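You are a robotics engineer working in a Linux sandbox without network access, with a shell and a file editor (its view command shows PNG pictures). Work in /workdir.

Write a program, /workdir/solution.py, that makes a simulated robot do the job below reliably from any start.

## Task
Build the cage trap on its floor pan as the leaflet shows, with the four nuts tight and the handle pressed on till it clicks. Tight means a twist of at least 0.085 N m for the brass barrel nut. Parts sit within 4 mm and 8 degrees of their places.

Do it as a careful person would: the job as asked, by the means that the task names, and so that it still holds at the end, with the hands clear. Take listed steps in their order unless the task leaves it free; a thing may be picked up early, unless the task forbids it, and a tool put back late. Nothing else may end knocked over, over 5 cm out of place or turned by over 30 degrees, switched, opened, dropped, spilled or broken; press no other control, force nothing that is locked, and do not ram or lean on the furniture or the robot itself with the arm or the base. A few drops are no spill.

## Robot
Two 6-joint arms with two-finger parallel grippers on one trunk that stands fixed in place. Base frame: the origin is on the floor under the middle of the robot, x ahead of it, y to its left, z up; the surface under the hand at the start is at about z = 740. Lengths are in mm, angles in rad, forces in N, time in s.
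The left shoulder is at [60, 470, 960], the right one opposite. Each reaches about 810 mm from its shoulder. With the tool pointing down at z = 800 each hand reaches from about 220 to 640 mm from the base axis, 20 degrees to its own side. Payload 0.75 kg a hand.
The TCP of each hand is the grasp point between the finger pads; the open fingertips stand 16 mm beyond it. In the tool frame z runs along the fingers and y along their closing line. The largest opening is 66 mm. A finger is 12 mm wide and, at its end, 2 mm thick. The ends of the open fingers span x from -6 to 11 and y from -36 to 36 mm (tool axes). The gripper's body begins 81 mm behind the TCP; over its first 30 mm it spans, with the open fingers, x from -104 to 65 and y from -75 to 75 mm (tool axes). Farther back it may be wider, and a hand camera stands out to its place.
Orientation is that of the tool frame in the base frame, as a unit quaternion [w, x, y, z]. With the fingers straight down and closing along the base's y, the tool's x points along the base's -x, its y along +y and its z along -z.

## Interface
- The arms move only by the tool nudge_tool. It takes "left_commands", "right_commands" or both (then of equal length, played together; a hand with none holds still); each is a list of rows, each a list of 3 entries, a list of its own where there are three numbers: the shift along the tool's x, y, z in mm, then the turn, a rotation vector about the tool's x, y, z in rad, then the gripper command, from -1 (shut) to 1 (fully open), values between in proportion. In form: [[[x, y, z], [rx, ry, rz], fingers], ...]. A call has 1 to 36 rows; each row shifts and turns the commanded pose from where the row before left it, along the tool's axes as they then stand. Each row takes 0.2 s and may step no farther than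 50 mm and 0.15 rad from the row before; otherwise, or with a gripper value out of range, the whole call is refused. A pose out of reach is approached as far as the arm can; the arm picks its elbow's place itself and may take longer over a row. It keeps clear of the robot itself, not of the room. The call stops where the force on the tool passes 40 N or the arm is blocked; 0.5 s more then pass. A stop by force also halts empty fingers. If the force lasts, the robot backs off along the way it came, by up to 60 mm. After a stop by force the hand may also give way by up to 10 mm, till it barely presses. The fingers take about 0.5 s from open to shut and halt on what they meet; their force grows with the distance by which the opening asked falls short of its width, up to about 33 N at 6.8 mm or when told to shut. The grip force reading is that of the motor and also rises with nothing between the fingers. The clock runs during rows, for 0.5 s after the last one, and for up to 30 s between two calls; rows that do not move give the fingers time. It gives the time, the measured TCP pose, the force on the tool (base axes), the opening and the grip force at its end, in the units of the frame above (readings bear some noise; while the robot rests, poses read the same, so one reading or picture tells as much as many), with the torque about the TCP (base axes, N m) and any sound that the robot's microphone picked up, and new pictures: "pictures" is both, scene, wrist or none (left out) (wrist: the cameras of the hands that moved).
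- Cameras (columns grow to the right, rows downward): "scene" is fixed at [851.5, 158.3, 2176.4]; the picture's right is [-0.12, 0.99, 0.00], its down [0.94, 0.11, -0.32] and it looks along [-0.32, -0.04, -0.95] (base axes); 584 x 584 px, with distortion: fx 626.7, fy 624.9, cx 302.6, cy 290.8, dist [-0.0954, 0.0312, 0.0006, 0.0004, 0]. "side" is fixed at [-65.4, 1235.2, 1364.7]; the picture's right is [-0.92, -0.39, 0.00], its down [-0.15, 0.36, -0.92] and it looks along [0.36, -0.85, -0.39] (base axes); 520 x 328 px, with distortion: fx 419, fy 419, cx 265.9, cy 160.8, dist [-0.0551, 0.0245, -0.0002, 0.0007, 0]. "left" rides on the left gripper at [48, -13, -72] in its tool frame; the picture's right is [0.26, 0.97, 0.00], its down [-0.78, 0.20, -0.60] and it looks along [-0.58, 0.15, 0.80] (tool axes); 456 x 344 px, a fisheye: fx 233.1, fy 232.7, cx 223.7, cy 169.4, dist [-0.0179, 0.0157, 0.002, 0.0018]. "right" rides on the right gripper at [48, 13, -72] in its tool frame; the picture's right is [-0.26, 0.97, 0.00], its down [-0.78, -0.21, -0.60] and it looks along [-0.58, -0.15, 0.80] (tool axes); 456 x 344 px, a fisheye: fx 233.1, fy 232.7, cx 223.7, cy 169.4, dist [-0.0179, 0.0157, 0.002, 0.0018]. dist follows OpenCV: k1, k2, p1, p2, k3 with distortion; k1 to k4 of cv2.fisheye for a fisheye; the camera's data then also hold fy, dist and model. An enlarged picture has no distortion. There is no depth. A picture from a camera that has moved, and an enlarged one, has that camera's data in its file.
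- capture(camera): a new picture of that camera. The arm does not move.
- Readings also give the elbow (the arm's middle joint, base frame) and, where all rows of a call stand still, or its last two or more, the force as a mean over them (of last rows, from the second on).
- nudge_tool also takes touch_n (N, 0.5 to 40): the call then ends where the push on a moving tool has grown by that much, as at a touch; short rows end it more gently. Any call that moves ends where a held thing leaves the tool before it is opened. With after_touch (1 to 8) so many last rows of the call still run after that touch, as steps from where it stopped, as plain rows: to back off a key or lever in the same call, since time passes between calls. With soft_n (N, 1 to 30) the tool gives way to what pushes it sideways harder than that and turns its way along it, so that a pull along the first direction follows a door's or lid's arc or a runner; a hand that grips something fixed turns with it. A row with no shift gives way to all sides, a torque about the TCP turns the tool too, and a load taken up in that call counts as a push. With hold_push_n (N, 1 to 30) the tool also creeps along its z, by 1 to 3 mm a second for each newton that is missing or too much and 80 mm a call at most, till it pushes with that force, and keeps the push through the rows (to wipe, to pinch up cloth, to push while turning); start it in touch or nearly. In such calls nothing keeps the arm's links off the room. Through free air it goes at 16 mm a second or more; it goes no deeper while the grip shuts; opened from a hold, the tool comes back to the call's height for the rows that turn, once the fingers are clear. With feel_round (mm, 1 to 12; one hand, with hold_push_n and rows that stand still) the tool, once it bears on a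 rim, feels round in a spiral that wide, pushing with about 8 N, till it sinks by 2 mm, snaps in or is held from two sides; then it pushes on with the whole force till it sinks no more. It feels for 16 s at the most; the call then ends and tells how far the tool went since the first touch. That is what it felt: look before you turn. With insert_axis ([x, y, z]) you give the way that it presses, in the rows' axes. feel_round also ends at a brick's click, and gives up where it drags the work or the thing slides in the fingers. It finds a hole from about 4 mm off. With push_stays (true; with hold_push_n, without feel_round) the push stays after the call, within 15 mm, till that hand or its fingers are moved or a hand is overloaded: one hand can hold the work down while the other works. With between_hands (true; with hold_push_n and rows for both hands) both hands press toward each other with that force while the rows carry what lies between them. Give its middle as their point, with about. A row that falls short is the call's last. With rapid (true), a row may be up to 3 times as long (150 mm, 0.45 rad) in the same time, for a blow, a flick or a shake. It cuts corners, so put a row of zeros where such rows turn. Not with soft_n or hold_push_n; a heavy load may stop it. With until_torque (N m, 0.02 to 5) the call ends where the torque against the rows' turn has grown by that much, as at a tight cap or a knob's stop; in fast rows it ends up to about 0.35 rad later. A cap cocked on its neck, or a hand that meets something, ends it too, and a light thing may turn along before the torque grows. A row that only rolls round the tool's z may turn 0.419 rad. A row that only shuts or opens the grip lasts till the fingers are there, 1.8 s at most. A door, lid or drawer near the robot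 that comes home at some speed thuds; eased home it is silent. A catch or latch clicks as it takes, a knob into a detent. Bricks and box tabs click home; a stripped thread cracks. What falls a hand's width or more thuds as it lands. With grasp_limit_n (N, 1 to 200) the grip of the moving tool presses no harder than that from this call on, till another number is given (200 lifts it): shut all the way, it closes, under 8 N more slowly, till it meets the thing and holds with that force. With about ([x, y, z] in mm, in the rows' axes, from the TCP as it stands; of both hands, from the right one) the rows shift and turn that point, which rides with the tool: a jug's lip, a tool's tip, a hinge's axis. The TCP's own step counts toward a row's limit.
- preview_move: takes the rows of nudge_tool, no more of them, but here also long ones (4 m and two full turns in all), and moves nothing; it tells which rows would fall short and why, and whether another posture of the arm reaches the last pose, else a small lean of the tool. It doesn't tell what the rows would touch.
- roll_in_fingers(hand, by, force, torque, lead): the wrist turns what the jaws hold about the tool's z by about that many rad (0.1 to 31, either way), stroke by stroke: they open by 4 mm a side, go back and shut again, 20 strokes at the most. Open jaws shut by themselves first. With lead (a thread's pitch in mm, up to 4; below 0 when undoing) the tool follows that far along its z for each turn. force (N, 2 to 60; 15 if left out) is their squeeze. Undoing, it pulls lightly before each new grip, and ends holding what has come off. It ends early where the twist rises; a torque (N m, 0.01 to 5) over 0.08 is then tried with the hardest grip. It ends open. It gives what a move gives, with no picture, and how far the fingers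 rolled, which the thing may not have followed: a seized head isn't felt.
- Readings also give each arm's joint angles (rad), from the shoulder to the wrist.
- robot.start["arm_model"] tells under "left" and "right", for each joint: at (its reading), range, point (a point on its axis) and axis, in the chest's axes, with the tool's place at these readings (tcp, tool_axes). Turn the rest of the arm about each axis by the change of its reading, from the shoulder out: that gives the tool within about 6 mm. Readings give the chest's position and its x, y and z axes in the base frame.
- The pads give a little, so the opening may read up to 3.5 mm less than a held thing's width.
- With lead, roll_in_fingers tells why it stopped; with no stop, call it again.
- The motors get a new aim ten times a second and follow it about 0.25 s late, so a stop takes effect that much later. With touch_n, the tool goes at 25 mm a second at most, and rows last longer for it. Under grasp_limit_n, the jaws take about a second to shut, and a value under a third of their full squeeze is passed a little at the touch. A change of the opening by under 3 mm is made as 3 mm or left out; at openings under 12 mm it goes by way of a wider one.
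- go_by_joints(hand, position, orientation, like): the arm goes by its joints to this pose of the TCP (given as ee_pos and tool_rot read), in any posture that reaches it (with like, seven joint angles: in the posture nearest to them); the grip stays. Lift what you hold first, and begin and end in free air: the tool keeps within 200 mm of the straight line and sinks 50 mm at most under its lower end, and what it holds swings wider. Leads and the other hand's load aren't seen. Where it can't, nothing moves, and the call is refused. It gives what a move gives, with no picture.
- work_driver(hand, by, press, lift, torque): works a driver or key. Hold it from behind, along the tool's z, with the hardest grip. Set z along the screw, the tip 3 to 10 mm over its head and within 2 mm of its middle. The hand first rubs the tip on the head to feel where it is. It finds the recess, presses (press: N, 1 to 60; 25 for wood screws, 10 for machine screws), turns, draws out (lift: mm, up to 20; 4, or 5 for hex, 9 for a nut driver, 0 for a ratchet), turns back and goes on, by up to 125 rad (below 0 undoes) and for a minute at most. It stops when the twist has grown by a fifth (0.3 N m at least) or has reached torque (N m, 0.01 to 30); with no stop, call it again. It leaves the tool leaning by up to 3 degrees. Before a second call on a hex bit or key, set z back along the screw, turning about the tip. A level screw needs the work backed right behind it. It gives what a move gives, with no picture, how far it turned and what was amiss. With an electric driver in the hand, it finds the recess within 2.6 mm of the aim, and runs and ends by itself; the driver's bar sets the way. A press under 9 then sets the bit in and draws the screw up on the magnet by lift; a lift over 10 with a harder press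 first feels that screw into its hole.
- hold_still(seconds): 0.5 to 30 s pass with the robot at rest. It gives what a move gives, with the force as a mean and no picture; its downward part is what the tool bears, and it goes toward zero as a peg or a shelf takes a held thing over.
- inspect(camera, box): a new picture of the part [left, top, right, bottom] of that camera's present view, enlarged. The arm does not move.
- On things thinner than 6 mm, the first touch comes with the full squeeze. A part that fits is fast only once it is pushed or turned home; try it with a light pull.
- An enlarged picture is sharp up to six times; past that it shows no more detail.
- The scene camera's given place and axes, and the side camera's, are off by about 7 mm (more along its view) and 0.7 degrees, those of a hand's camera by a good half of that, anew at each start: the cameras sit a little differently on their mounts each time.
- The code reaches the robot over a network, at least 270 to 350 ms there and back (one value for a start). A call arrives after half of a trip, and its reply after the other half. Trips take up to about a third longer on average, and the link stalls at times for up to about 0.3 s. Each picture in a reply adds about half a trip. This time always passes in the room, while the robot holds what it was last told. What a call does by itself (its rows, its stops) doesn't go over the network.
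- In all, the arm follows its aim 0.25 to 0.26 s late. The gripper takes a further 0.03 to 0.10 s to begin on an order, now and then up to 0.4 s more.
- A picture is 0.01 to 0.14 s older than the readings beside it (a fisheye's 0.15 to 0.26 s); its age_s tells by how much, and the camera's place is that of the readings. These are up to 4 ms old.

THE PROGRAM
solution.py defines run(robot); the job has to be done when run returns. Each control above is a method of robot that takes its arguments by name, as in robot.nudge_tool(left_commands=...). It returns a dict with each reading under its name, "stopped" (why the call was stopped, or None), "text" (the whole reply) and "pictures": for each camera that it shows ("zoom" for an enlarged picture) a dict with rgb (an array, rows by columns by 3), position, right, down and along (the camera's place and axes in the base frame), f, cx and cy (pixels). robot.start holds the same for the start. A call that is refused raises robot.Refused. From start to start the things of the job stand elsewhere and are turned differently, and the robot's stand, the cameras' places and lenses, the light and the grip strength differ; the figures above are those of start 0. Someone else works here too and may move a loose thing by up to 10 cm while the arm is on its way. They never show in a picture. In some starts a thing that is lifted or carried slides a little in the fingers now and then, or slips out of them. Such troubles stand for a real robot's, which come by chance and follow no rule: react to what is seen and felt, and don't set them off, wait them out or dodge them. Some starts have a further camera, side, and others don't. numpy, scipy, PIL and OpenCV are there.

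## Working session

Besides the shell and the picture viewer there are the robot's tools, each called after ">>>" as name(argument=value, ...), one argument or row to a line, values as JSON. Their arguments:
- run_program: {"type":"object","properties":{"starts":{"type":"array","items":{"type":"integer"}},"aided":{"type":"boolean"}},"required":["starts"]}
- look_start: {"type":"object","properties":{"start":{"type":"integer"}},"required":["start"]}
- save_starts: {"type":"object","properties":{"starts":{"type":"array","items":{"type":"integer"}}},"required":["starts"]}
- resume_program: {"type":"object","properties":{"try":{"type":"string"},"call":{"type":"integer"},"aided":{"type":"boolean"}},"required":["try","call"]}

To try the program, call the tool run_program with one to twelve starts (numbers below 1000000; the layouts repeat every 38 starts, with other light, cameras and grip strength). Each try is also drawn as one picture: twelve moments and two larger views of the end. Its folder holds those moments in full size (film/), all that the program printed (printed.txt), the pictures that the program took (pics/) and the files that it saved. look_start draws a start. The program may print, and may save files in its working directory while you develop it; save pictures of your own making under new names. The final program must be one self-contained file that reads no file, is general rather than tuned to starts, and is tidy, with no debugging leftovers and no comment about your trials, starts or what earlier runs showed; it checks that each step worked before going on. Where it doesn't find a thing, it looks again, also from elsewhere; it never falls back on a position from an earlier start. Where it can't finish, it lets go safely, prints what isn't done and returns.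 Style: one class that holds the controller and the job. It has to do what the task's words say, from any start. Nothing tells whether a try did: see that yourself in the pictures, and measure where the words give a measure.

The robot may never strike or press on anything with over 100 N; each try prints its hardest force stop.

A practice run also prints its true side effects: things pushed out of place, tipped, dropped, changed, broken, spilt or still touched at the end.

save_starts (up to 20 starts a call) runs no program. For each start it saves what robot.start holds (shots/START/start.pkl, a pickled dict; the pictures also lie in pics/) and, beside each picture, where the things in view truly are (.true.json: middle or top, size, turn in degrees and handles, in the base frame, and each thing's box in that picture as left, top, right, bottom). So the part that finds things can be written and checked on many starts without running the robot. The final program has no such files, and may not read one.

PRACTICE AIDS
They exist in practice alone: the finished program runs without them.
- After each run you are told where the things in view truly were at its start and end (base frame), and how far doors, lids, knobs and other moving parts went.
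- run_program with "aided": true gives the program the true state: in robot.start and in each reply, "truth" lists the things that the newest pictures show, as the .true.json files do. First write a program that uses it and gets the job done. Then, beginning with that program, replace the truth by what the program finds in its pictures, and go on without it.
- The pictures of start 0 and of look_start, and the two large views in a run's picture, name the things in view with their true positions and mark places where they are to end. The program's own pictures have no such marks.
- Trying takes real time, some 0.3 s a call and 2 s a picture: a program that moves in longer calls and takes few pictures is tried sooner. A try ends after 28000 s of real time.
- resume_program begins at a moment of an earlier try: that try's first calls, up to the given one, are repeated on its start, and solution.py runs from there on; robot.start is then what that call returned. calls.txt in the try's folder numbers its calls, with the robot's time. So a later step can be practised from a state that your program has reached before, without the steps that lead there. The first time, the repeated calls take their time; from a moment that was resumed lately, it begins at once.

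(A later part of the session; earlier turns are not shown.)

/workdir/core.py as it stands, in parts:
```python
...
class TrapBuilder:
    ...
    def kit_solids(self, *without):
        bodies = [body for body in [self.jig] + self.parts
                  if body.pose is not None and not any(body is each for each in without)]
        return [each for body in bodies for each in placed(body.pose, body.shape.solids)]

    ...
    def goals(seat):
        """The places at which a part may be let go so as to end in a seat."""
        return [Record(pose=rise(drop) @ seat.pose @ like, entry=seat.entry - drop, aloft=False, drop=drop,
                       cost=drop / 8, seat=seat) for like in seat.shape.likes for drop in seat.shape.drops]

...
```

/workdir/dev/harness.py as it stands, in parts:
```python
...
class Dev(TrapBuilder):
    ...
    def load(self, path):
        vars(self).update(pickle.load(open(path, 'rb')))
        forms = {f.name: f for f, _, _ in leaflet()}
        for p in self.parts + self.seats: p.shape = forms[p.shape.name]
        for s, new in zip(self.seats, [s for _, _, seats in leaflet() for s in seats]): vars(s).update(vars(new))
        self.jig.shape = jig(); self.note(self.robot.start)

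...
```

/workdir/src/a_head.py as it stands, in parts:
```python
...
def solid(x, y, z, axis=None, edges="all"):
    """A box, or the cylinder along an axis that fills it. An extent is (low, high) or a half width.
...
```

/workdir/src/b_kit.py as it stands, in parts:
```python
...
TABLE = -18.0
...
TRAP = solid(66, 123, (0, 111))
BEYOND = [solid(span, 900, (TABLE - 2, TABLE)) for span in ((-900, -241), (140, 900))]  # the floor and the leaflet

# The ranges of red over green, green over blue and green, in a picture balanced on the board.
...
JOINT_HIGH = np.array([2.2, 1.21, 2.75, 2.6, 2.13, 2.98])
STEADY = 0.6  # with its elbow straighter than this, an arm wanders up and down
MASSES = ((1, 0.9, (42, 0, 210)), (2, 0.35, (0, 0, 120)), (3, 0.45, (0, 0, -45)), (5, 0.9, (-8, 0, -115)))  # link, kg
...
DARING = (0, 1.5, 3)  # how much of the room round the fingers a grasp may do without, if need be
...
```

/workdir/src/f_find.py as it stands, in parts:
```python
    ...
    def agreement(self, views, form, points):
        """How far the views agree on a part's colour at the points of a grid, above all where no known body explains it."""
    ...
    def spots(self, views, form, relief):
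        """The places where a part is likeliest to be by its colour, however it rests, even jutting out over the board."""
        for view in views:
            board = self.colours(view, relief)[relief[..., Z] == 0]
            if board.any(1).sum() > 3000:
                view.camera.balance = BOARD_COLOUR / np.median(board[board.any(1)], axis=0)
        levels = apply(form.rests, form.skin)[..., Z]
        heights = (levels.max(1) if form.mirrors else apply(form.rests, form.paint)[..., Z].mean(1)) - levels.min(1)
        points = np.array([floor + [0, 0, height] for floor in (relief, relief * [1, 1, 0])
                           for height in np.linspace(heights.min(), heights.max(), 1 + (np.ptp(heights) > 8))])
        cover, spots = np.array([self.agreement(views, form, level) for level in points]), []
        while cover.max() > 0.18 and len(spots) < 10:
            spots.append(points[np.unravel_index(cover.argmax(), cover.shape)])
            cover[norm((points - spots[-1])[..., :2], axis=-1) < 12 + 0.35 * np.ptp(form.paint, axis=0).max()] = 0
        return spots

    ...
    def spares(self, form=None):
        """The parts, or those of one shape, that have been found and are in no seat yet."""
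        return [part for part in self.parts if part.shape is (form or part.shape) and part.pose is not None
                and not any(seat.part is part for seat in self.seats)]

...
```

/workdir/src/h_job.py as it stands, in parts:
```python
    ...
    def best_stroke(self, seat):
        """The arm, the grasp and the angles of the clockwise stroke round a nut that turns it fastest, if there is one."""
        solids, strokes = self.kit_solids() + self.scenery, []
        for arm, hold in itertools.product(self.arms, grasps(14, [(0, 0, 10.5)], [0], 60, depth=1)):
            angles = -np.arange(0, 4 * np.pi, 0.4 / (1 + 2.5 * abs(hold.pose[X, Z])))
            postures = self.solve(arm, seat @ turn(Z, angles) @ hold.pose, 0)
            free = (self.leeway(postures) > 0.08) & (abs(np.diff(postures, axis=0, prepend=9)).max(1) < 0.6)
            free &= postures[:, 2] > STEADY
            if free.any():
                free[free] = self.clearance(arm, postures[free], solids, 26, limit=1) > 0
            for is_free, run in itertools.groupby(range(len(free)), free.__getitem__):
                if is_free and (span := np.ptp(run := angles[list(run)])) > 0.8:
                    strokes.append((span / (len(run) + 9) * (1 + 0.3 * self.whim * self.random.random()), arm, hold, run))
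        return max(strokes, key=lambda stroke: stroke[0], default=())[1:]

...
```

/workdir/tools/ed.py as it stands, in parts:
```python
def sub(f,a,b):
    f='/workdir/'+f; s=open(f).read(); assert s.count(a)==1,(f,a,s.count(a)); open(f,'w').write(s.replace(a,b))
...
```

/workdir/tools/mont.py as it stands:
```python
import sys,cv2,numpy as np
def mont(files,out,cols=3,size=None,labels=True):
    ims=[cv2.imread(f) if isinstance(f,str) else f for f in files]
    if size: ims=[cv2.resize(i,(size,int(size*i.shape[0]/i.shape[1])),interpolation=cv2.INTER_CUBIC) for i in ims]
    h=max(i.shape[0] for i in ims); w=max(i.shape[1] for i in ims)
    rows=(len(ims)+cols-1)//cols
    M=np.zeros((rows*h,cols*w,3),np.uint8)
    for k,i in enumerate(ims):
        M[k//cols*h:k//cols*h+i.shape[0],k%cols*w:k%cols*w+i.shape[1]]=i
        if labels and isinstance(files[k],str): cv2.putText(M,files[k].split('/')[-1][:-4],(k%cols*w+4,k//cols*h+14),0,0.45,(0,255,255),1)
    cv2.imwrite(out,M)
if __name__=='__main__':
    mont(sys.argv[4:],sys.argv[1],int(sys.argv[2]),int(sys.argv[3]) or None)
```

```bash
cd /workdir; sed -n 216,430p src/h_job.py; cat dev/harness.py dev/job.py
```

```text
        """
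        self.settle(arm, tools[0], 1.3)
        self.shut(arm, 14, 200)
        twists, openings = [], []
        for tool in tools[1:]:
            self.follow(arm, self.solve(arm, tool)[None], touching=True)
            force, torque = (self.reply[arm.name + key] for key in ("_ft_force", "_wrist_torque"))
            twists.append((torque - np.cross(tool[:3, :3] @ PINCH, force) / 1000)[Z])
            openings.append(arm.opening)
        self.follow(arm, self.solve(arm, tools[-2::-1]), 26)
        return max(twists) > TIGHT and np.ptp(openings) > 0.15 and min(openings) > 11

    def spin(self, arm, tools, count):
        """Turns a nut through these tool poses so many times, with a light grip."""
        self.settle(arm, tools[0], 2)
        stroke = self.solve(arm, np.r_[tools[1:], tools[-2::-1]])
        self.follow(arm, np.tile(stroke, (count, 1)), np.tile(np.repeat([0, 26], len(tools) - 1), count),
                    touching=True, grasp_limit_n=8)
        self.synchronise(arm, self.at_ease(arm))

    def tighten(self, part, rod):
        """Runs a nut down its rod, then turns it tight."""
        seat = shift([*rod, NUT_SEAT])
        if not (stroke := self.best_stroke(seat)):
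            raise RuntimeError("no hand can turn the nut")
        arm, hold, angles = stroke
        postures = self.solve(arm, seat @ turn(Z, angles[::2]) @ hold.pose)

        def measure():
            self.observe(part, self.arms, spread([0.4, 0.4, 1.5], 0.01), spread([1, 1, 2], 0))
            return apply(part.pose, part.shape.middle)[Z] - part.shape.middle[Z] - NUT_SEAT

        self.make_way(arm, postures)
        self.travel(arm, self.solve(arm, rise(30) @ self.tool(arm, postures[0])), 26)
        self.watch(self.other(arm), apply(rise(12) @ part.pose, part.shape.corners), np.zeros(3), elevations=(0.1, 0.45),
                   keep_off=postures)
        height = measure()
        seat[:2, 3] += np.clip(apply(part.pose, part.shape.middle)[:2] - rod, -3, 3)
        tools, twist = (seat @ turn(Z, some) @ hold.pose for some in (angles, angles[0] - np.linspace(0, 0.8, 8)))
        self.glide(arm, rise(height / 2) @ tools[0], 10)
        datum, way = max(height - THREAD, 0), 0
        for _ in range(9):
            if way < 1.9 and height < 1.6 and self.wring(arm, twist) and self.wring(arm, twist):
                self.glide(arm, rise(30) @ self.tool(arm))
                self.synchronise(arm, self.at_ease(arm))
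                return
            way = np.clip(height - datum + 0.3, 0.4, 1.9)
            self.spin(arm, rise(0.5 * max(height - way, 0) - 0.4) @ tools, int(np.ceil(2 * np.pi * way / PITCH / np.ptp(angles))))
            height = measure()
        raise RuntimeError("the nut does not get tight")

    # ------------------------------------------------------------ the board

    def is_too_far(self, seat):
        """Whether the board has to come nearer, and still may, for the hands to work at a seat."""
        if self.board_start[X, 3] > DRAW - 10 or min(arm.base[X, 3] for arm in self.arms) > -490:
            return False
        form, goals, solids, self.daring = seat.shape, self.goals(seat), self.kit_solids() + self.scenery, DARING[0]
        if seat.part:
            return form.name == "nut" and not self.best_stroke(rise(-THREAD) @ seat.pose)
        return seat.moves + seat.failures > 7 or not any(
            self.fits(self.arms[a], form, goals[k], form.grasps[g], 10, solids)
            for a, k, g in ranked(self.efforts(form, goals, form.grasps, form.lean)))

    def grip_board(self, arm):
        """Grips a rack, a peg or the foot of a post at the arm's own end of the board."""
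        holds, place, solids = list(self.jig.shape.grasps), site(0, 0, 0), self.kit_solids() + self.scenery
        for part in self.spares():
            holds += placed(part.pose, grasps(20, [(0, -3, 18)], (0, 180), 75)) * (part.entry == PEG_TOP)
        for a, _, g in ranked(self.efforts(self.jig.shape, [place], holds, 0, 0.1)):
            goal, width = holds[g].pose, holds[g].width
            if self.arms[a] is arm and arm.side * goal[Y, 3] > 230 and self.fits(arm, self.jig.shape, place, holds[g], 14, solids):
                self.travel(arm, self.solve(arm, backed(goal, BACK, 0)), width + 14)
                self.glide(arm, goal, 10)
                self.settle(arm, goal, 1.6)
                self.shut(arm, width, 200)
                return self.tool(arm)
        raise RuntimeError(f"the {arm.name} hand finds no hold on the board")

    def draw_board(self):
        """Draws the board a little nearer with both hands, once the parts that lie beside it have been put onto it."""
        strays = [part for part in self.spares() if self.holder(part) or apply(part.pose, part.shape.skin)[:, Z].min() < -5]
        if move := self.clearing_move(sorted(strays, key=lambda part: not self.holder(part))):
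            self.carry(move)
            return
        if strays:
            raise RuntimeError(f"the {strays[0].shape.name} cannot be put onto the board")
        grips, leads = [self.grip_board(arm) for arm in self.arms], np.zeros((2, 3))
        ways = [DRAW - (self.board_start @ grip - grip)[X, 3] for grip in grips]

        def moves():
            return np.array([(self.tool(arm) - grip)[:3, 3] for arm, grip in zip(self.arms, grips)])

        try:
            while (rests := ways + moves()[:, X]).max() > 3 and rests.min() > -2 and abs(leads - moves()).max() < 25:
                a = rests.argmax()
                leads[a] -= 3, 0, 0.3 * moves()[a, Z]
                self.follow(self.arms[a], self.solve(self.arms[a], shift(leads[[a]]) @ grips[a]), touching=True)
        finally:
            self.rebase(shift(-moves().mean(0) * [1, 1, 0]))
        for arm in self.arms:
            self.loosen(arm, arm.opening + 14)
        for arm in self.arms:
            self.back_off(arm)
            self.watch(arm, SPIKES, np.zeros(3), (300, 400), (0.8, 1.3), stay=False)
        self.track_jig(self.arms, 0)

    # ------------------------------------------------------------ the job

    def prepare(self):
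        self.find_jig()
        for arm in self.arms:
            self.calibrate(arm)
            self.park(arm)
        self.survey()

    def is_cut_off(self, part):
        """Whether the trap, once built, would keep the hands from a loose part."""
        if part.home or distance([TRAP], part.pose[None, :3, 3], 150.0)[0] > 140:
            return False
        seat, scenery = next(seat for seat in self.seats[::-1] if seat.shape is part.shape), self.scenery
        self.scenery = scenery + [TRAP]
        move = self.plan(part, self.goals(seat), makeshifts=[])
        self.scenery = scenery
        return not move or move.cost > 5

    def clearing_move(self, parts):
        """A move that brings one of these parts toward a handy place, or None."""
        for part, self.daring in itertools.product(parts, DARING):
            if move := self.plan_aside(part):
                return move
        return None

    def next_move(self, seat):
        """The move that best brings on the filling of a seat, or clears the way for it."""
        spares = self.spares(seat.shape)
        in_the_way = [arm.held for arm in self.arms if arm.held and arm.held.shape is not seat.shape]
        if seat.shape.name == "corner post" and len(spares) == len(RODS) and seat.moves < 8:
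            in_the_way += [part for part in self.spares() if not self.holder(part) and self.is_cut_off(part)]
        held = [part for part in spares if self.holder(part)]
        detour = -10 if held and seat.failures % 4 == 3 and seat.just_failed else 3 + 2 * seat.moves
        if not held and (move := self.clearing_move(in_the_way)):
            return move
        for self.daring in DARING:
            if moves := list(filter(None, (self.plan(part, self.goals(seat), detour) for part in held or spares))):
                return min(moves, key=lambda move: move.cost - 9 * self.is_entered(move.part, seat)
                           + 7 * is_upright(move.part.pose))
            if move := next(filter(None, map(self.plan_aside, held or spares)), None):
                return move
        raise RuntimeError(f"there is no way to bring the {seat.shape.name} to its place")

    def advance(self, seat):
        """Takes the next step toward having a seat's part fast in it."""
        self.track_jig([self.scene])
        if not seat.part:
            self.seek(seat.shape)
        if self.is_too_far(seat):
            self.draw_board()
        elif not seat.part:
            self.carry(self.next_move(seat))
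        else:
            if seat.shape.name == "nut":
                self.tighten(seat.part, seat.pose[:2, 3])
            seat.done = True

    def recover(self):
        """Takes stock after a failed step: what has left a hand has to be sought anew, and empty hands draw back."""
        for arm in self.arms:
            self.synchronise(arm, self.at_ease(arm))
            if arm.held and arm.opening < max(arm.width - 6, 0.9):
                lost, arm.held = arm.held, None
                lost.pose, lost.entry = lost.pose if self.holder(lost) else None, 0
            if not arm.held and not arm.jaws:
                self.loosen(arm, arm.opening + 10)
            if not arm.held and self.clearance(arm, arm.joints, self.obstacles(arm), arm.opening)[0] < 8:
                self.back_off(arm)

    def assemble(self):
        """Fills the seats in their order, trying again after whatever goes wrong."""
        while seat := next((seat for seat in self.seats if not seat.done), None):
            if seat.failures > 24 or seat.moves > 24:
                raise RuntimeError(f"the {seat.shape.name} does not get to its place")
            self.whim = min(0.5 * seat.failures, 5)
            try:
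                self.advance(seat)
                seat.moves, seat.just_failed = seat.moves + 1, False
            except RuntimeError as error:
                print(f"Trying again, since {error}.")
                seat.failures, seat.just_failed = seat.failures + 1, True
                with contextlib.suppress(RuntimeError):
                    self.recover()

    def withdraw(self):
        """Sets aside whatever the hands still hold, and brings them clear of the work."""
        for arm in self.arms * 5:
            with contextlib.suppress(RuntimeError, self.robot.Refused):
                self.recover()
                if arm.held and (move := self.plan_aside(arm.held)):
                    self.carry(move)
                else:
                    self.park(arm)

    def build(self):
        try:
            self.prepare()
            self.assemble()
        except (RuntimeError, self.robot.Refused) as error:
            print(f"Stopped, since {error}. Not done: {', '.join(seat.shape.name for seat in self.seats if not seat.done)}.")
        if self.scenery:
            self.withdraw()


def run(robot):
    TrapBuilder(robot).build()
import os, pickle, time, traceback, sys
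np.set_printoptions(precision=2, suppress=True, linewidth=200)
START = int(os.getcwd().rsplit('start', 1)[1].split('_')[0]) if 'start' in os.getcwd() else -1


class Proxy:
    def __init__(self, robot):
        self._r = robot; self.start = robot.start; self.Refused = robot.Refused; self.n = 0; self.t = 0; self.truth = robot.start.get('truth')
        self.f = open('replies.txt', 'w')

    def __getattr__(self, k):
        def call(**kw):
            r = getattr(self._r, k)(**kw); self.n += 1; self.t = r.get('t', self.t)
            if r.get('truth'): self.truth = r['truth']
            extra = [l for l in r['text'].split('\n') if l and not l.startswith(('left_', 'right_', 't:', 'chest', 'truth'))]
            self.f.write(f"{self.n} {k} t={self.t} {' | '.join(extra)[:600]}\n"); self.f.flush()
            if k != 'inspect' and (r['stopped'] or r.get('heard')): log('SOUND', r['stopped'], r.get('heard'))
            return r
        return call


OBS = open('obs.pkl', 'wb'); MOV = open('mov.pkl', 'wb'); LOG = open('log.txt', 'w'); T0 = time.time(); PX = None
def log(*a):
    print(f"[{PX.n if PX else 0} t{PX.t if PX else 0:.0f} w{time.time()-T0:.0f}]", *[round(float(x), 2) if isinstance(x, (float, np.floating)) else x for x in a], file=LOG, flush=True)


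class Dev(TrapBuilder):
    shot = 0

    def __init__(self, robot):
        global PX
        PX = Proxy(robot)
        super().__init__(PX)

    def draw(self, views, form, pose, solids, tag, before=None):
        ims = []
        state = self.random.bit_generator.state
        for v in views:
            im = np.ascontiguousarray(v.image[:, :, ::-1].astype(np.uint8))
            if form is not None:
                for p, col in ((before, (255, 255, 0)), (pose, (0, 0, 255))):
                    if p is not None:
                        for u, w in self.outline(v, form, p, solids).pixels: cv2.circle(im, (int(u * 16), int(w * 16)), 10, col, -1, cv2.LINE_AA, 4)
            cv2.putText(im, f'{PX.n} {tag} {v.camera.name}', (3, 12), 0, .45, (0, 255, 255), 1)
            ims.append(cv2.resize(im, (456 * im.shape[1] // im.shape[0], 456), interpolation=cv2.INTER_AREA))
        self.random.bit_generator.state = state
        os.makedirs('dbg', exist_ok=True); Dev.shot += 1
        if ims: cv2.imwrite(f'dbg/{PX.n:04d}_{Dev.shot:03d}_{tag.split()[0]}.jpg', np.hstack(ims), [1, 88])

    def register(self, views):
        p0 = views[0].pose; ok = super().register(views); f = self.lastfit
        log('register', views[0].camera.name, ok, 'match', f.match, f.count, 'step', f.step * [1, 1, 1, 1e3, 1e3, 1e3], 'moved', between(p0, views[0].pose) * [1, 1, 1, 1e3, 1e3, 1e3])
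        self.draw(views, self.jig.shape, np.eye(4), self.kit_solids(self.jig), 'reg %.2f' % f.match)
        return ok

    def save(self, tag):
        d = {k: v for k, v in vars(self).items() if k not in ('robot', 'lastfit', 'fitlog', 'lastviews')}
        d['reply'] = {k: v for k, v in self.reply.items() if k != 'pictures'}
        os.makedirs('state', exist_ok=True); pickle.dump(d, open(f'state/{PX.n:04d}_{tag}.pkl', 'wb')); log('saved', tag)

    def load(self, path):
        vars(self).update(pickle.load(open(path, 'rb')))
        forms = {f.name: f for f, _, _ in leaflet()}
        for p in self.parts + self.seats: p.shape = forms[p.shape.name]
        for s, new in zip(self.seats, [s for _, _, seats in leaflet() for s in seats]): vars(s).update(vars(new))
        self.jig.shape = jig(); self.note(self.robot.start)

    def true(self, part):
        """True centre (kit frame) of the nearest like thing."""
        if not PX.truth: return None
        if not hasattr(self, 'origin'):
            o = shift([60, 470, 960])[:3, 3] - self.arms[0].base[:3, 3]
            self.origin = np.r_[np.round((o[:2] - [470, 60]) / 50) * 50 + [470, 60], 758]
        c = [np.array(t.get('centre', t.get('top'))) - self.origin for t in PX.truth if part.shape.name.split()[-1] in t['name']]
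        m = apply(part.pose, part.shape.middle)
        return min(c, key=lambda v: norm(v - m)) if c else None

    def force(self, arm):
        return np.array(self.reply[arm.name + '_ft_force']), np.array(self.reply[arm.name + '_wrist_torque'])

    def pictures(self, *a, **k):
        self.lastviews = super().pictures(*a, **k); return self.lastviews

    fitlog = []

    def align(self, *a, **k):
        self.lastfit = super().align(*a, **k); self.fitlog = self.fitlog[-3:] + [self.lastfit]; return self.lastfit

    def observe(self, part, cameras, *a):
        p0 = part.pose; ok = super().observe(part, cameras, *a); who = sys._getframe(1).f_code.co_name; ms = ' '.join('%.2f' % f.match for f in self.fitlog)
        log('observe', who, part.shape.name, ok, 'match', ms, self.lastfit.count, 'step', (between(p0 @ shift(part.shape.middle), part.pose @ shift(part.shape.middle)) * MM).round(1),
            'at', apply(part.pose, part.shape.middle).round(1), 'true', self.true(part))
        self.draw(self.lastviews, part.shape, part.pose, self.kit_solids(part), f'{who} {part.shape.name} {ms}')
        views = [varied(v, image=cv2.imencode('.jpg', v.image.astype(np.uint8), [1, 96])[1], maps={}, camera=v.camera.name) for v in self.lastviews]
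        pickle.dump(dict(n=PX.n, who=who, name=part.shape.name, before=p0, after=part.pose, ok=ok, args=a, views=views, solids=self.kit_solids(part), true=self.true(part)), OBS); OBS.flush()
        return ok

    def survey(self):
        super().survey()
        for p in self.parts:
            if not p.home: log('  part', p.shape.name, None if p.pose is None else (p.pose[:3, 3], p.pose[:3, 2]))

    def next_move(self, seat):
        t = time.process_time(); m = super().next_move(seat)
        log('PLAN', m.part.shape.name, m.arm.name, 'pinch', apply(m.hold.pose, PINCH), 'z', (m.part.pose @ m.hold.pose)[:3, 2], '->', 'air' if m.place.aloft else '', m.place.pose[:3, 3],
            (m.place.pose @ m.hold.pose)[:3, 2], 'q', self.solve(m.arm, m.place.pose @ m.hold.pose), 'drop', m.place.drop, 'cost', m.cost, 'room', m.hold.room, 'cpu', time.process_time() - t)
        return m

    def follow(self, arm, postures, *a, **k):
        q0, c0 = arm.joints, arm.command; super().follow(arm, postures, *a, **k)
        pickle.dump(dict(n=PX.n, arm=arm.name, q0=q0, c0=c0, postures=postures, q=arm.joints, c=arm.command, k=k, mass=arm.held.shape.mass if arm.held else 0, x=arm.miss.copy(), who=sys._getframe(1).f_code.co_name), MOV); MOV.flush()
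        who = '<'.join(f.name for f in traceback.extract_stack()[-2:-6:-1] if f.name not in ('advance', 'assemble', 'carry', 'run', 'build'))
        P = shift(PINCH); miss = between(self.tool(arm, postures[-1]) @ P, self.tool(arm) @ P) * MM
        log('   ', arm.name[0], who, len(postures), 'at', apply(self.tool(arm), PINCH).round(1), 'miss', miss.round(1), 'F', *self.force(arm), 'o', arm.opening,
            *(('part', arm.held.pose[:3, 3].round(1)) if arm.held else ()))

    def shut(self, arm, *a, **k):
        try: super().shut(arm, *a, **k)
        finally: log('shut', arm.name, a, arm.opening, self.reply[arm.name + '_finger_force'], 'F', *self.force(arm))

    def recover(self, *a):
        log('RECOVER', traceback.format_exc().split('\n')[-2]); super().recover(*a)

    def advance(self, seat):
        if time.time() - T0 > 5400 or sum(s.failures for s in self.seats) > 16: raise ValueError('dev limit')
        if not seat.moves and not seat.failures: log('=====', seat.shape.name, seat.pose[:3, 3])
        super().advance(seat)
        if seat.done: self.save(seat.shape.name.split()[-1])


MM = np.array([1, 1, 1, 1e3, 1e3, 1e3])
def run(robot):
    b = Dev(robot)
    try:
        b.build()
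    except Exception:
        log(traceback.format_exc()); print(traceback.format_exc()[-300:])
    log('END')
```

```bash
cd /workdir; cat > /tmp/el.py <<'E'
import pickle,glob,sys,numpy as np
np.set_printoptions(precision=2,suppress=True)
for f in sorted(glob.glob('runs/02[3-6]_start*/mov.pkl')):
    L=[];h=open(f,'rb')
    while 1:
        try:L.append(pickle.load(h))
        except Exception:break
    g=[];last=-99
    for m in L:
        if m['who']=='spin':
            e=m['postures'][:,2]
            k=(m['arm'][0],round(e.min(),1))
            if not g or g[-1][0]!=k: g.append([k,0,e.min(),e.max()])
            g[-1][1]+=1
    if g: print(f.split('/')[1],' | '.join('%s n%d %.2f-%.2f'%(k[0],n,a,b) for k,n,a,b in g))
E
python3 /tmp/el.py; cat tools/mock.py | head -120
```

```text
023_start12 l n4 0.50-1.19 | r n4 0.52-0.85 | l n4 0.80-0.86 | r n4 0.57-1.14
023_start13 l n4 0.57-1.27 | r n3 0.67-1.19 | l n3 0.58-0.67 | r n4 0.58-0.77
023_start14 l n3 0.56-1.05 | r n3 0.49-1.16 | l n3 1.03-1.08 | r n3 0.93-0.99
023_start19 l n4 0.62-1.14 | r n3 0.67-0.74 | l n3 0.50-1.13 | r n3 1.39-1.42
024_start21 l n5 0.58-1.21 | r n4 0.57-1.14 | l n3 1.00-1.05 | r n3 0.90-0.96
024_start22 l n3 0.90-0.95 | r n3 0.53-1.16 | r n1 0.55-1.17 | l n3 1.46-1.49 | r n4 0.85-0.91
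026_start20 l n4 0.51-1.03
026_start23 l n3 0.48-0.77 | r n3 0.49-1.25 | l n2 1.26-1.29 | r n3 0.50-0.81
026_start24 l n3 0.63-1.14 | r n3 0.47-0.82 | l n4 0.47-0.89 | r n3 1.30-1.34
026_start26 l n4 0.48-1.14 | r n5 0.72-1.01 | l n4 0.97-1.02 | r n3 0.59-1.03
"""Kinematic mock: planner, routing and reach on given layouts (no physics, no pictures)."""
from emu import *
import time,traceback,os
VERB=os.environ.get('V')
class Robot:
    class Refused(Exception): pass
    def __init__(s):
        s.q={'left':np.array([.8,-.25,1.85,0,1.5,0]),'right':np.array([-.8,-.25,1.85,0,1.5,0])}; s.cmd={k:chain(v)[-1] for k,v in s.q.items()}; s.open={'left':66,'right':66}; s.t=0; s.n=0; s.width=0; s.pics=0
        s.start=s.reply(); s.start['pictures']={k:dict(position=[0,0,0],right=[1,0,0],down=[0,1,0],along=[0,0,1]) for k in('scene','left','right')}
    def reply(s):
        r=dict(stopped=None,heard='snap',t=s.t)
        for k,q in s.q.items():
            sd=1 if k=='left' else -1; T=shift([60,470*sd,960])@chain(q)[-1]
            r[k+'_ee_pos']=T[:3,3]; r[k+'_tool_rot']=np.roll(Rotation.from_matrix(T[:3,:3]).as_quat(),1); r[k+'_joint angles']=np.insert(q*[-sd,1,1,-sd,1,-sd],2,0); r[k+'_opening']=s.open[k]
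            r[k+'_ft_force']=r[k+'_wrist_torque']=[0,0,0]; r[k+'_finger_force']=30
        return r
    def nudge_tool(s,left_commands=None,right_commands=None,rapid=False,**kw):
        for k,rows in(('left',left_commands),('right',right_commands)):
            for d,w,g in rows or []:
                assert norm(d)<=50*(1+2*rapid) and norm(w)<=.15*(1+2*rapid) and abs(g)<=1 and len(rows)<=36,(d,w,g)
                s.cmd[k]=s.cmd[k]@motion(np.r_[d,w]); c=unchain(s.cmd[k]); tq=gravity_torque(c,0.02); c=c+SAG*tq; f=STICTION+STICTION_GAIN*abs(tq)
                assert abs(c-s.q[k]).max()<1.0,(c,s.q[k])
                s.q[k]=np.clip(s.q[k],c-f,c+f); o=max((g+1)*33,s.width-1) if g>-1 or s.open[k]>s.width else s.open[k]
                if g==-1 and 'grasp_limit_n' not in kw: o=s.open[k]
                s.t+=.2+.4*(o!=s.open[k] and not any(d)); s.open[k]=o
        s.t+=.85; s.n+=1; return s.reply()
class B(TrapBuilder):
    def observe(self,part,cams,*a): self.robot.pics+=len(cams); self.robot.t+=.5*len(cams); return True
    def shut(self,arm,width,sq): self.robot.width=width; super().shut(arm,width,sq)
    def survey(self): raise RuntimeError('survey')
    def track_jig(self,*a): pass
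    def draw_board(self): self.trace+=' DRAW'; super().draw_board(); self.trace+='%.0f'%self.board_start[0,3]
    def synchronise(self,arm,q): pass
    def next_move(self,seat):
        if seat is not getattr(self,'cur',None):
            self.trace+=', ' if getattr(self,'cur',None) and self.cur.shape is seat.shape else ' |'+seat.shape.name.split()[-1][:4]; self.cur=seat
        t=time.process_time(); m=super().next_move(seat); self.tplan+=time.process_time()-t; part=m.part
        self.trace+=f" {m.arm.name[0].upper()}{'' if m.place.seat else 'air' if m.place.aloft else 'down'}{m.place.drop or ''}{'~%.2f/%.1f'%(norm(between(m.hold.pose,m.hold.approach.pose)[3:]),m.hold.approach.room) if m.hold.approach else ''}"+('' if part.shape is seat.shape else f'[{part.shape.name}]')
        if VERB: print('   plan',part.shape.name,m.arm.name,'cost %.1f'%m.cost,'cpu %.1f'%(time.process_time()-t),'pinch',apply(m.hold.pose,PINCH),'z',(part.pose@m.hold.pose)[:3,2],'->',m.place.pose[:3,3],(m.place.pose@m.hold.pose)[:3,2],self.solve(m.arm,m.place.pose@m.hold.pose))
        return m
    def route(self,*a,**k):
        t=time.process_time(); r=super().route(*a,**k); self.troute+=time.process_time()-t; return r
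    tplan=troute=0
    def tighten(self,part,rod):
        part.pose=rise(NUT_SEAT+8-apply(part.pose,part.shape.middle)[2])@part.pose; super().tighten(part,rod)
    flip=True
    def wring(self,*a): super().wring(*a); return True
    def best_stroke(self,seat):
        r=super().best_stroke(seat)
        if not r or sys._getframe(1).f_code.co_name!="tighten": return r
        self.trace+=f" ({r[0].name[0]}{np.ptp(r[2]):.1f}/{np.degrees(np.arccos(-r[1].pose[2,2])):.0f})"; return r
    def recover(self):
        e=f' ERR[{sys.exc_info()[1]}]'.replace('there is no way to bring the ','no way ').replace(' to its place','')
        if 'no way' in e and not self.trace.rstrip('+').endswith(e) and os.environ.get('WHY'): why(self,next(s for s in self.seats if not s.done))
        self.trace+='+' if self.trace.rstrip('+').endswith(e) else e
        if VERB: traceback.print_exc()
        if os.environ.get('DUMP'):
            tb=sys.exc_info()[2]
            while tb.tb_next: tb=tb.tb_next
            pickle.dump((self,{k:v for k,v in tb.tb_frame.f_locals.items() if isinstance(v,(np.ndarray,Record,float,int))}),open(os.environ['DUMP'],'wb')); sys.exit()
        super().recover()
def room(b,arm,form,place,hold,play,solids):
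    solids=solids+placed(place.pose,form.solids)
    q=b.solve(arm,b.stations(place.pose@hold.pose,b.lift(place),hold.steep)); pts,g=b.hand_points(arm,hold.width+play); out=[]
    for i,qq in enumerate(q):
        P=apply(b.tool(arm,qq),pts); d=distance(solids,P)-g; k=d.argmin(); out.append((round(float(d[k]),1),i,pts[k],P[k]))
    return round(float(min(b.clearance(arm,q,solids,hold.width+play,limit=1).min(),100*b.leeway(q).min())),1),min(out,key=lambda o:o[0]),round(float(b.leeway(q).min()),2)
def why(b,seat):
    form=seat.shape; part=b.spares(form)[0]; solids=b.kit_solids(part)+b.scenery
    print('WHY',form.name,part.pose[:3,3],'z',part.pose[:3,2],'y',part.pose[:3,1])
    for pl,lean in((part,LEAN),(b.goals(seat)[len(form.drops)-1],form.lean)):
        e=b.efforts(form,[pl],form.grasps,lean); rs=[(room(b,b.arms[a],form,pl,form.grasps[g],7,solids),int(a),(pl.pose@form.grasps[g].pose)[:3,2],apply(form.grasps[g].pose,PINCH)) for a,_,g in ranked(e)]
        print('   reachable',len(rs),'min shortfall',[shortfall(inv(a.base)@pl.pose@np.array([g.pose for g in form.grasps])).min().round() for a in b.arms])
        for r in sorted(rs,key=lambda r:-r[0][0])[:2]: print('     ',r)
def loose_for(s,b,rng):
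    L=pickle.load(open('/workdir/v/loose2.pkl','rb'))
    if s in (1,2,4,7,10,14,16,19): return L[s]
    if os.path.exists(f'/workdir/v/loose_{s}.pkl'): return pickle.load(open(f'/workdir/v/loose_{s}.pkl','rb'))
    out=[]
    if s<20:
        for t in truth(s):
            for n in('nut','bait cup'):
                if t['name'].endswith(n): out.append((n,shift([*t['kit'][:2],float(ground(t['kit']))])))
    return out
def trial(s,off=None):
    rng=np.random.default_rng(s); r=Robot(); b=B(r); dx,dy=off or OFF.get(s) or OFF[s%20]; to_kit=shift([-470.-dx,-60-dy,-758]); b.scenery=ROOM+placed(to_kit,STAND); b.trace=''
    st=load('/workdir/runs/014_start1/state/*cal.pkl')
    for a,o in zip(b.arms,st.arms):
        a.base=to_kit@a.nominal_base@motion(rng.normal(0,[6,6,6,.005,.005,.005])); a.zero=rng.normal(0,[.015,.008,.01,.045,.03,.05]); a.mount=o.nominal_mount
    L=loose_for(s,b,rng)
    for p in b.parts:
        k=next((k for k,(n,_) in enumerate(L) if n==p.shape.name),None)
        if p.pose is None and k is not None: p.pose=L.pop(k)[1]
    for p in b.parts:
        while p.pose is None:
            far=rng.random()<.2 and p.shape.name!='nut'
            xy=[rng.uniform(85,150),rng.uniform(-150,150)] if far else [rng.uniform(-225,-30),rng.uniform(-430,60)]
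            rests=p.shape.rests; edge=ground(np.array(xy))<0
            R=turn(Z,rng.uniform(0,7))@(np.eye(4) if not edge or rng.random()<.4 else turn(Y,rng.choice([-1,1])*np.pi/2) if p.shape.name!='bait cup' else np.eye(4))
            T=shift([*xy,0])@R@shift(-p.shape.paint.mean(0)); P=apply(T,p.shape.skin)
            if len(set(ground(apply(T,p.shape.paint))))>1: continue
            T=rise((ground(P)-P[:,2]).max())@T
            if apply(T,p.shape.skin)[:,2].min()<ground(np.array(xy))+1 and distance(b.kit_solids()[1:]+ROOM[1:],apply(T,p.shape.skin)).min()>14: p.pose=T
    t0=time.time(); ok=True
    for a in b.arms: b.note(r.reply()); a.command=a.joints; b.park(a)
    while True:
        try: b.assemble(); break
        except RuntimeError as e:
            ok=False; b.trace+=f' FAIL[{e}]'; seat=next(s for s in b.seats if not s.done)
            p=seat.part or next((a.held for a in b.arms if a.held),None) or b.spares(seat.shape)[0]; p.pose=seat.pose; seat.part=p; seat.done=True
            for a in b.arms: a.held=None; b.loosen(a,66)
    print(s,(dx,dy),'OK' if ok else 'FAILED',f'sim {r.t:.0f} calls {r.n} pics {r.pics} cpu {time.time()-t0:.0f} plan {b.tplan:.0f} route {b.troute:.0f}',b.trace,flush=True)
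if __name__=='__main__':
    for a in sys.argv[1:]:
        v=[int(x) for x in a.split(',')]; trial(v[0],v[1:] or None)
```

```bash
cd /workdir; cat tools/ed.py; cat tools/t_surv.py; cat > /tmp/e.py <<'E'
import sys; sys.path.insert(0,'tools')
from ed import *
sub('src/h_job.py','''            free &= postures[:, 2] > STEADY
''','')
sub('src/h_job.py','''                if is_free and (span := np.ptp(run := angles[list(run)])) > 0.8:
                    strokes.append((span / (len(run) + 9) * (1 + 0.3 * self.whim * self.random.random()), arm, hold, run))
''','''                run = list(run)
                if is_free and np.ptp(angles[run]) > 0.8 and postures[run, 2].mean() > STEADY:
                    speed = np.ptp(angles[run]) / (len(run) + 9)
                    strokes.append((speed * (1 + 0.3 * self.whim * self.random.random()), arm, hold, angles[run]))
''')
sub('src/b_kit.py','STEADY = 0.6 ','STEADY = 0.62 ')
sub('src/h_job.py','''        form, goals, solids, self.daring = seat.shape, self.goals(seat), self.kit_solids() + self.scenery, DARING[0]
''','''        form, goals, self.daring = seat.shape, self.goals(seat), DARING[0]
        solids = self.kit_solids(*self.spares(form)) + self.scenery
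''')
E
python3 /tmp/e.py; python3 tools/build.py; cd tools; export OMP_NUM_THREADS=1; (timeout -s INT 400 python3 mock.py 2 26 12 > /tmp/m1.txt 2>&1 &  timeout -s INT 400 python3 mock.py 20 5 18 > /tmp/m2.txt 2>&1; wait); cat /tmp/m1.txt /tmp/m2.txt
```

```text
def sub(f,a,b):
    f='/workdir/'+f; s=open(f).read(); assert s.count(a)==1,(f,a,s.count(a)); open(f,'w').write(s.replace(a,b))
def span(f,a,b,new):
    f='/workdir/'+f; s=open(f).read(); assert s.count(a)==1,(f,a); i=s.index(a); j=s.index(b,i) if b else len(s); open(f,'w').write(s[:i]+new+s[j:])
from emu import *
from mont import mont
class B(TrapBuilder):
    def register(self,views):
        ok=super().register(views)
        if not ok: print('  register failed',views[0].camera.name)
        return ok
    def recognise(self,views,form,spot,*a):
        t=time.time(); fit=super().recognise(views,form,spot,*a)
        if form.name=='bait cup': print('  cup twins',[(round(f.match,2),f.count,self.rate([self.outline(v, form, f.pose, self.kit_solids()) for v in views], UPRIGHT, 1, 999).round(3)) for f in self.align_twins(views,form,fit.pose,spread(1,.02),self.kit_solids())])
        0; os.environ.get('V') and print('  ',form.name,spot,fit.pose[:3,3],round(fit.match,2),fit.count)
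        view=max(views,key=lambda v:len(self.outline(v,form,fit.pose,self.kit_solids()).points))
        im=np.ascontiguousarray(np.clip(view.image,0,255).astype(np.uint8)[:,:,::-1]); c=self.project(view,apply(fit.pose,form.middle)); r=int(view.focal*(8+.6*np.ptp(form.corners,axis=0).max())/norm(spot-view.pose[:3,3])); k=150/(2*r)
        im=cv2.resize(cv2.getRectSubPix(im,(2*r,2*r),tuple(map(float,c))),(150,150),interpolation=cv2.INTER_AREA)
        for u,w in (self.outline(view,form,fit.pose,self.kit_solids()).pixels-c)*k+74.5: cv2.circle(im,(int(u*16),int(w*16)),4,(0,255,0) if fit.match>.9*MATCH and fit.score>form.distinct else (0,0,255),-1,cv2.LINE_AA,4)
        cv2.putText(im,f'{self.s} {form.name[-4:]} {fit.match:.2f} {fit.score:.2f} {np.degrees(np.arccos(fit.pose[2,2])):.0f}',(2,12),0,.42,(0,255,255)); cv2.putText(im,f'{time.time()-t:.1f}s {fit.count} {spot[0]:.0f},{spot[1]:.0f}',(2,146),0,.4,(0,255,255))
        if os.environ.get('ALL') or (fit.score>.6*form.distinct and not (fit.score>.27 and is_upright(fit.pose) and form.colour is not GREY)): ims.append(im)
        return fit
ims=[]; res=pickle.load(open('/workdir/v/loose3.pkl','rb')) if os.path.exists('/workdir/v/loose3.pkl') else {}
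for s in [int(a) for a in sys.argv[2:]]:
    b=emu(f'/workdir/runs/0*_start{s}/state/*screen.pkl',B); b.s=s; t=time.time()
    for p in b.parts:
        if p.shape.name in os.environ.get('LOSE','').split(',') and not any(q.pose is None and q.shape is p.shape for q in b.parts): b.parts.append(varied(p,pose=None))
    for n in filter(None,os.environ.get('FORGET','').split(',')): L=[p for p in b.parts if p.shape.name==n]; L[s%len(L)].pose=None
    b.survey()
    print(s,round(time.time()-t,1),'pics',b.robot.n,'missing',[p.shape.name for p in b.parts if p.pose is None],flush=True)
    res[s]=[(p.shape.name,p.pose) for p in b.parts if not p.home]
    print('   ',' '.join(f'{n[-4:]}{q[:3,3].round().astype(int).tolist()}{"" if is_upright(q) else "*"}' for n,q in res[s] if q is not None))
    pickle.dump(res[s],open(f'/workdir/v/loose_{s}.pkl','wb'))
mont(ims,f'/workdir/v/{sys.argv[1]}.png',10)
2 (100, -150) OK sim 949 calls 420 pics 154 cpu 14 plan 8 route 2  |trea R |cup R |guar Lair R |post Rdown L,  R,  R,  R |pane Lair R16,  Lair R |pane L8 |roof R |nut R (l0.9/45),  R (r2.1/30),  R (l2.1/38),  R (r5.2/0) |hand Rair L3.0 |leve R |shut Lair R
26 (100, 0) OK sim 1037 calls 452 pics 174 cpu 29 plan 18 route 4  |trea L3 |cup Ldown~0.06/0.0 L |guar L |post Rdown L,  Rdown R,  Rdown L,  R |pane L25,  L |pane L |roof Rair L |nut L (l1.6/23),  R (r1.4/45),  Rdown L (l5.2/0),  R (r2.0/23) |hand L3.0 |leve Rair~0.11/-1.7 L |shut Lair R
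12 (150, 0) OK sim 1107 calls 495 pics 178 cpu 31 plan 17 route 3  |trea L3 DRAW45 |cup L |guar L |post Rdown L,  Rdown R,  Rdown L,  R |pane L25,  L |pane L |roof Rair L |nut Rdown L (l1.8/30),  R (r1.0/45),  Rdown L (l5.2/0),  R (r2.0/30) |hand Rdown L3.0 |leve R |shut Lair R
20 (50, -50) OK sim 940 calls 408 pics 152 cpu 16 plan 11 route 2  |trea L3 |cup L |guar L |post Rdown L,  R,  R,  R |pane L16,  L |pane L |roof R |nut Rdown2 L (l2.1/30),  R (r2.1/38),  R (l5.2/0),  R (r5.2/0) |hand R3.0 |leve R |shut Lair R
5 (100, -100) OK sim 1020 calls 441 pics 166 cpu 24 plan 13 route 3  |trea L3 |cup Rdown~0.51/-0.6 R |guar L |post Rdown L,  R,  R,  R |pane Lair R25,  L |pane L |roof R |nut Rdown2 L (l1.4/45),  R (r2.1/38),  R (l2.5/23),  R (r5.2/0) |hand Rdown R3.0 |leve R |shut Lair R
18 (100, 0) OK sim 1074 calls 465 pics 184 cpu 43 plan 29 route 3  |trea L3 |cup L |guar L |post Rdown~0.04/0.0[nut] Ldown~0.55/-5.9[lever] Rdown L,  Rdown R,  Rdown L,  R |pane L16,  L |pane L |roof Rair L |nut L (l1.6/23),  R (r1.2/45),  Rdown L (l5.2/0),  R (r2.0/23) |hand Rdown L3.0 |leve R |shut Lair R
```

```bash
cd /workdir; export OMP_NUM_THREADS=1; cp -r v/loose_2*.pkl v/loose_3*.pkl /tmp/; (FORGET="corner post" V=1 timeout -s INT 500 python3 tools/t_surv.py a 20 23 24 > /tmp/s1.txt 2>&1 & FORGET="corner post" V=1 timeout -s INT 500 python3 tools/t_surv.py b 25 26 27 > /tmp/s2.txt 2>&1; wait); grep -h "post\|missing" /tmp/s1.txt /tmp/s2.txt
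```

```text
   corner post [ 148. -430.  105.] [  74.11 -394.     29.42] 0.14 472
   corner post [ 148. -490.  105.] [ 117.61 -510.37  -17.98] 0.14 536
   corner post [ 108. -436.  105.] [  89.68 -453.21   27.99] 0.26 496
   corner post [  96.  -376.   119.6] [   9.16 -360.76   34.24] 0.3 381
   corner post [ -88.  -324.   209.6] [ -70.5  -336.86  120.48] 0.34 431
   corner post [  70.  -344.   118.1] [  88.85 -358.31   29.04] 0.46 403
   corner post [ -54. -348.   20.] [ -15.49 -300.99   27.78] 0.44 547
   corner post [ -88.  -386.   209.6] [ -79.39 -404.52  119.81] 0.23 440
   corner post [ -64. -276.   20.] [ -66.8  -194.73   83.8 ] 0.22 667
   corner post [  46.  -268.   136.6] [  27.57 -192.77   29.53] 0.41 549
20 132.2 pics 73 missing ['corner post']
   corner post [ 148. -434.  105.] [ 173.86 -399.63   28.09] 0.19 402
   corner post [ 148. -490.  105.] [ 118.7  -513.17  -18.  ] 0.14 529
   corner post [ -82. -386.  105.] [ -84.56 -386.4    -0.03] 0.56 613
23 57.2 pics 39 missing []
   corner post [ 148. -490.  105.] [ 173.23 -505.45  -17.98] 0.12 598
   corner post [  84.  -350.   118.1] [ 115.3  -369.4    23.67] 0.35 440
   corner post [-216. -426.   87.] [-249.04 -410.18   -4.74] 0.23 489
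   corner post [ 114. -432.  105.] [ 144.81 -442.65  -17.98] 0.16 443
   corner post [  96.  -390.   119.6] [  18.65 -366.55   30.03] 0.36 403
   corner post [ 148. -410.  105.] [ 120.42 -373.81    0.02] 0.23 559
   corner post [ 108. -472.  105.] [ 113.39 -492.16  -18.  ] 0.1 555
   corner post [ -78. -200.  105.] [ -84.5  -200.04    0.06] 0.6 726
24 106.2 pics 54 missing []
   corner post [ 148. -490.  105.] [ 173.19 -555.02   -5.2 ] 0.2 515
   corner post [ 100.  -360.   119.6] [  18.1  -349.9    24.39] 0.3 707
   corner post [ 118. -444.  105.] [  33.34 -456.92   -3.38] 0.24 459
   corner post [  98.  -402.   119.6] [  18.38 -366.41   28.89] 0.37 375
   corner post [ 148. -416.  105.] [ 174.25 -443.93  -17.99] 0.11 542
   corner post [ -88.  -324.   209.6] [ -91.62 -282.48    0.01] 0.24 485
   corner post [ -80. -266.  105.] [ -84.38 -262.04    0.06] 0.55 677
25 103.1 pics 50 missing []
   corner post [ 120. -438.  105.] [  82.55 -464.85  -18.  ] 0.1 586
   corner post [  96.  -374.   119.6] [ 106.72 -351.63   18.8 ] 0.32 679
   corner post [ -78. -324.  105.] [ -84.53 -324.32   -0.04] 0.55 631
26 63.0 pics 39 missing []
   corner post [ -80. -390.  105.] [ -84.9  -386.65   -0.02] 0.55 611
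27 37.2 pics 33 missing []
```

```bash
cd /workdir; cat > /tmp/e.py <<'E'
import sys; sys.path.insert(0,'tools')
from ed import *
sub('src/b_kit.py','''BEYOND = [solid(span, 900, (TABLE - 2, TABLE)) for span in ((-900, -241), (140, 900))]  # the floor and the leaflet
''','''BEYOND = [solid(x, y, (TABLE - 2, TABLE))  # the floor, the leaflet and the box of spares
          for x, y in (((-900, -241), 900), ((140, 900), 900), ((0, 140), (-900, -470)))]
''')
sub('src/f_find.py','''        cover, spots = np.array([self.agreement(views, form, level) for level in points]), []
''','''        cover, spots = np.array([self.agreement(views, form, level) * (level[..., Z] < 135) for level in points]), []
''')
E
python3 /tmp/e.py; python3 tools/build.py;  export OMP_NUM_THREADS=1; (FORGET="corner post" V=1 timeout -s INT 500 python3 tools/t_surv.py a 20  > /tmp/s1.txt 2>&1 & FORGET="corner post" V=1 timeout -s INT 500 python3 tools/t_surv.py b 24 25 > /tmp/s2.txt 2>&1; wait); grep -h "post\|missing" /tmp/s1.txt /tmp/s2.txt; ls runs/026_start20/ runs/026_start20/dbg | head -40
```

```text
   corner post [ 148. -430.  105.] [  74.11 -394.     29.42] 0.14 472
   corner post [ 148. -490.  105.] [ 117.61 -510.37  -17.98] 0.14 536
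   corner post [ 108. -436.  105.] [  89.68 -453.21   27.99] 0.26 496
   corner post [  96.  -376.   119.6] [   9.16 -360.76   34.24] 0.3 381
   corner post [  70.  -344.   118.1] [  88.8  -358.18   29.19] 0.47 392
   corner post [ -54. -348.   20.] [ -16.07 -361.74   29.05] 0.44 574
   corner post [ -64. -276.   20.] [ -76.56 -240.74   -0.01] 0.24 545
   corner post [ -78. -202.  105.] [ -84.1  -200.51   -0.18] 0.62 629
20 106.5 pics 69 missing []
   corner post [ 148. -490.  105.] [ 173.23 -505.45  -17.98] 0.12 598
   corner post [  84.  -350.   118.1] [ 115.3  -369.4    23.67] 0.35 440
   corner post [-216. -426.   87.] [-249.04 -410.18   -4.74] 0.23 489
   corner post [ 114. -432.  105.] [ 144.81 -442.65  -17.98] 0.16 443
   corner post [  96.  -390.   119.6] [  18.65 -366.55   30.03] 0.36 403
   corner post [ 148. -410.  105.] [ 120.42 -373.81    0.02] 0.23 559
   corner post [ 108. -472.  105.] [ 113.39 -492.16  -18.  ] 0.1 555
   corner post [ -78. -200.  105.] [ -84.5  -200.04    0.06] 0.6 726
24 99.2 pics 54 missing []
   corner post [ 148. -490.  105.] [ 173.19 -555.02   -5.2 ] 0.2 515
   corner post [ 100.  -360.   119.6] [  18.1  -349.9    24.39] 0.3 707
   corner post [ 118. -444.  105.] [  33.34 -456.92   -3.38] 0.24 459
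   corner post [  98.  -402.   119.6] [  18.38 -366.41   28.89] 0.37 375
   corner post [ 148. -416.  105.] [ 174.25 -443.93  -17.99] 0.11 542
   corner post [ -80. -266.  105.] [ -84.4  -262.08    0.08] 0.56 681
25 78.6 pics 48 missing []
runs/026_start20/:
calls.txt
dbg
film
film.png
log.txt
mov.pkl
obs.pkl
pics
printed.txt
replies.txt
solution.py
state

runs/026_start20/dbg:
0005_001_reg.jpg
0007_002_reg.jpg
0009_003_reg.jpg
0011_004_reg.jpg
0013_005_reg.jpg
0015_006_reg.jpg
0017_007_reg.jpg
0019_008_reg.jpg
0021_009_reg.jpg
0024_010_reg.jpg
0026_011_reg.jpg
0028_012_reg.jpg
0030_013_reg.jpg
0032_014_reg.jpg
0034_015_reg.jpg
0036_016_reg.jpg
0038_017_reg.jpg
0040_018_reg.jpg
0044_019_reg.jpg
0047_020_reg.jpg
0050_021_reg.jpg
0090_022_locate.jpg
0098_023_gauge.jpg
0110_024_confirm.jpg
0114_025_locate.jpg
```

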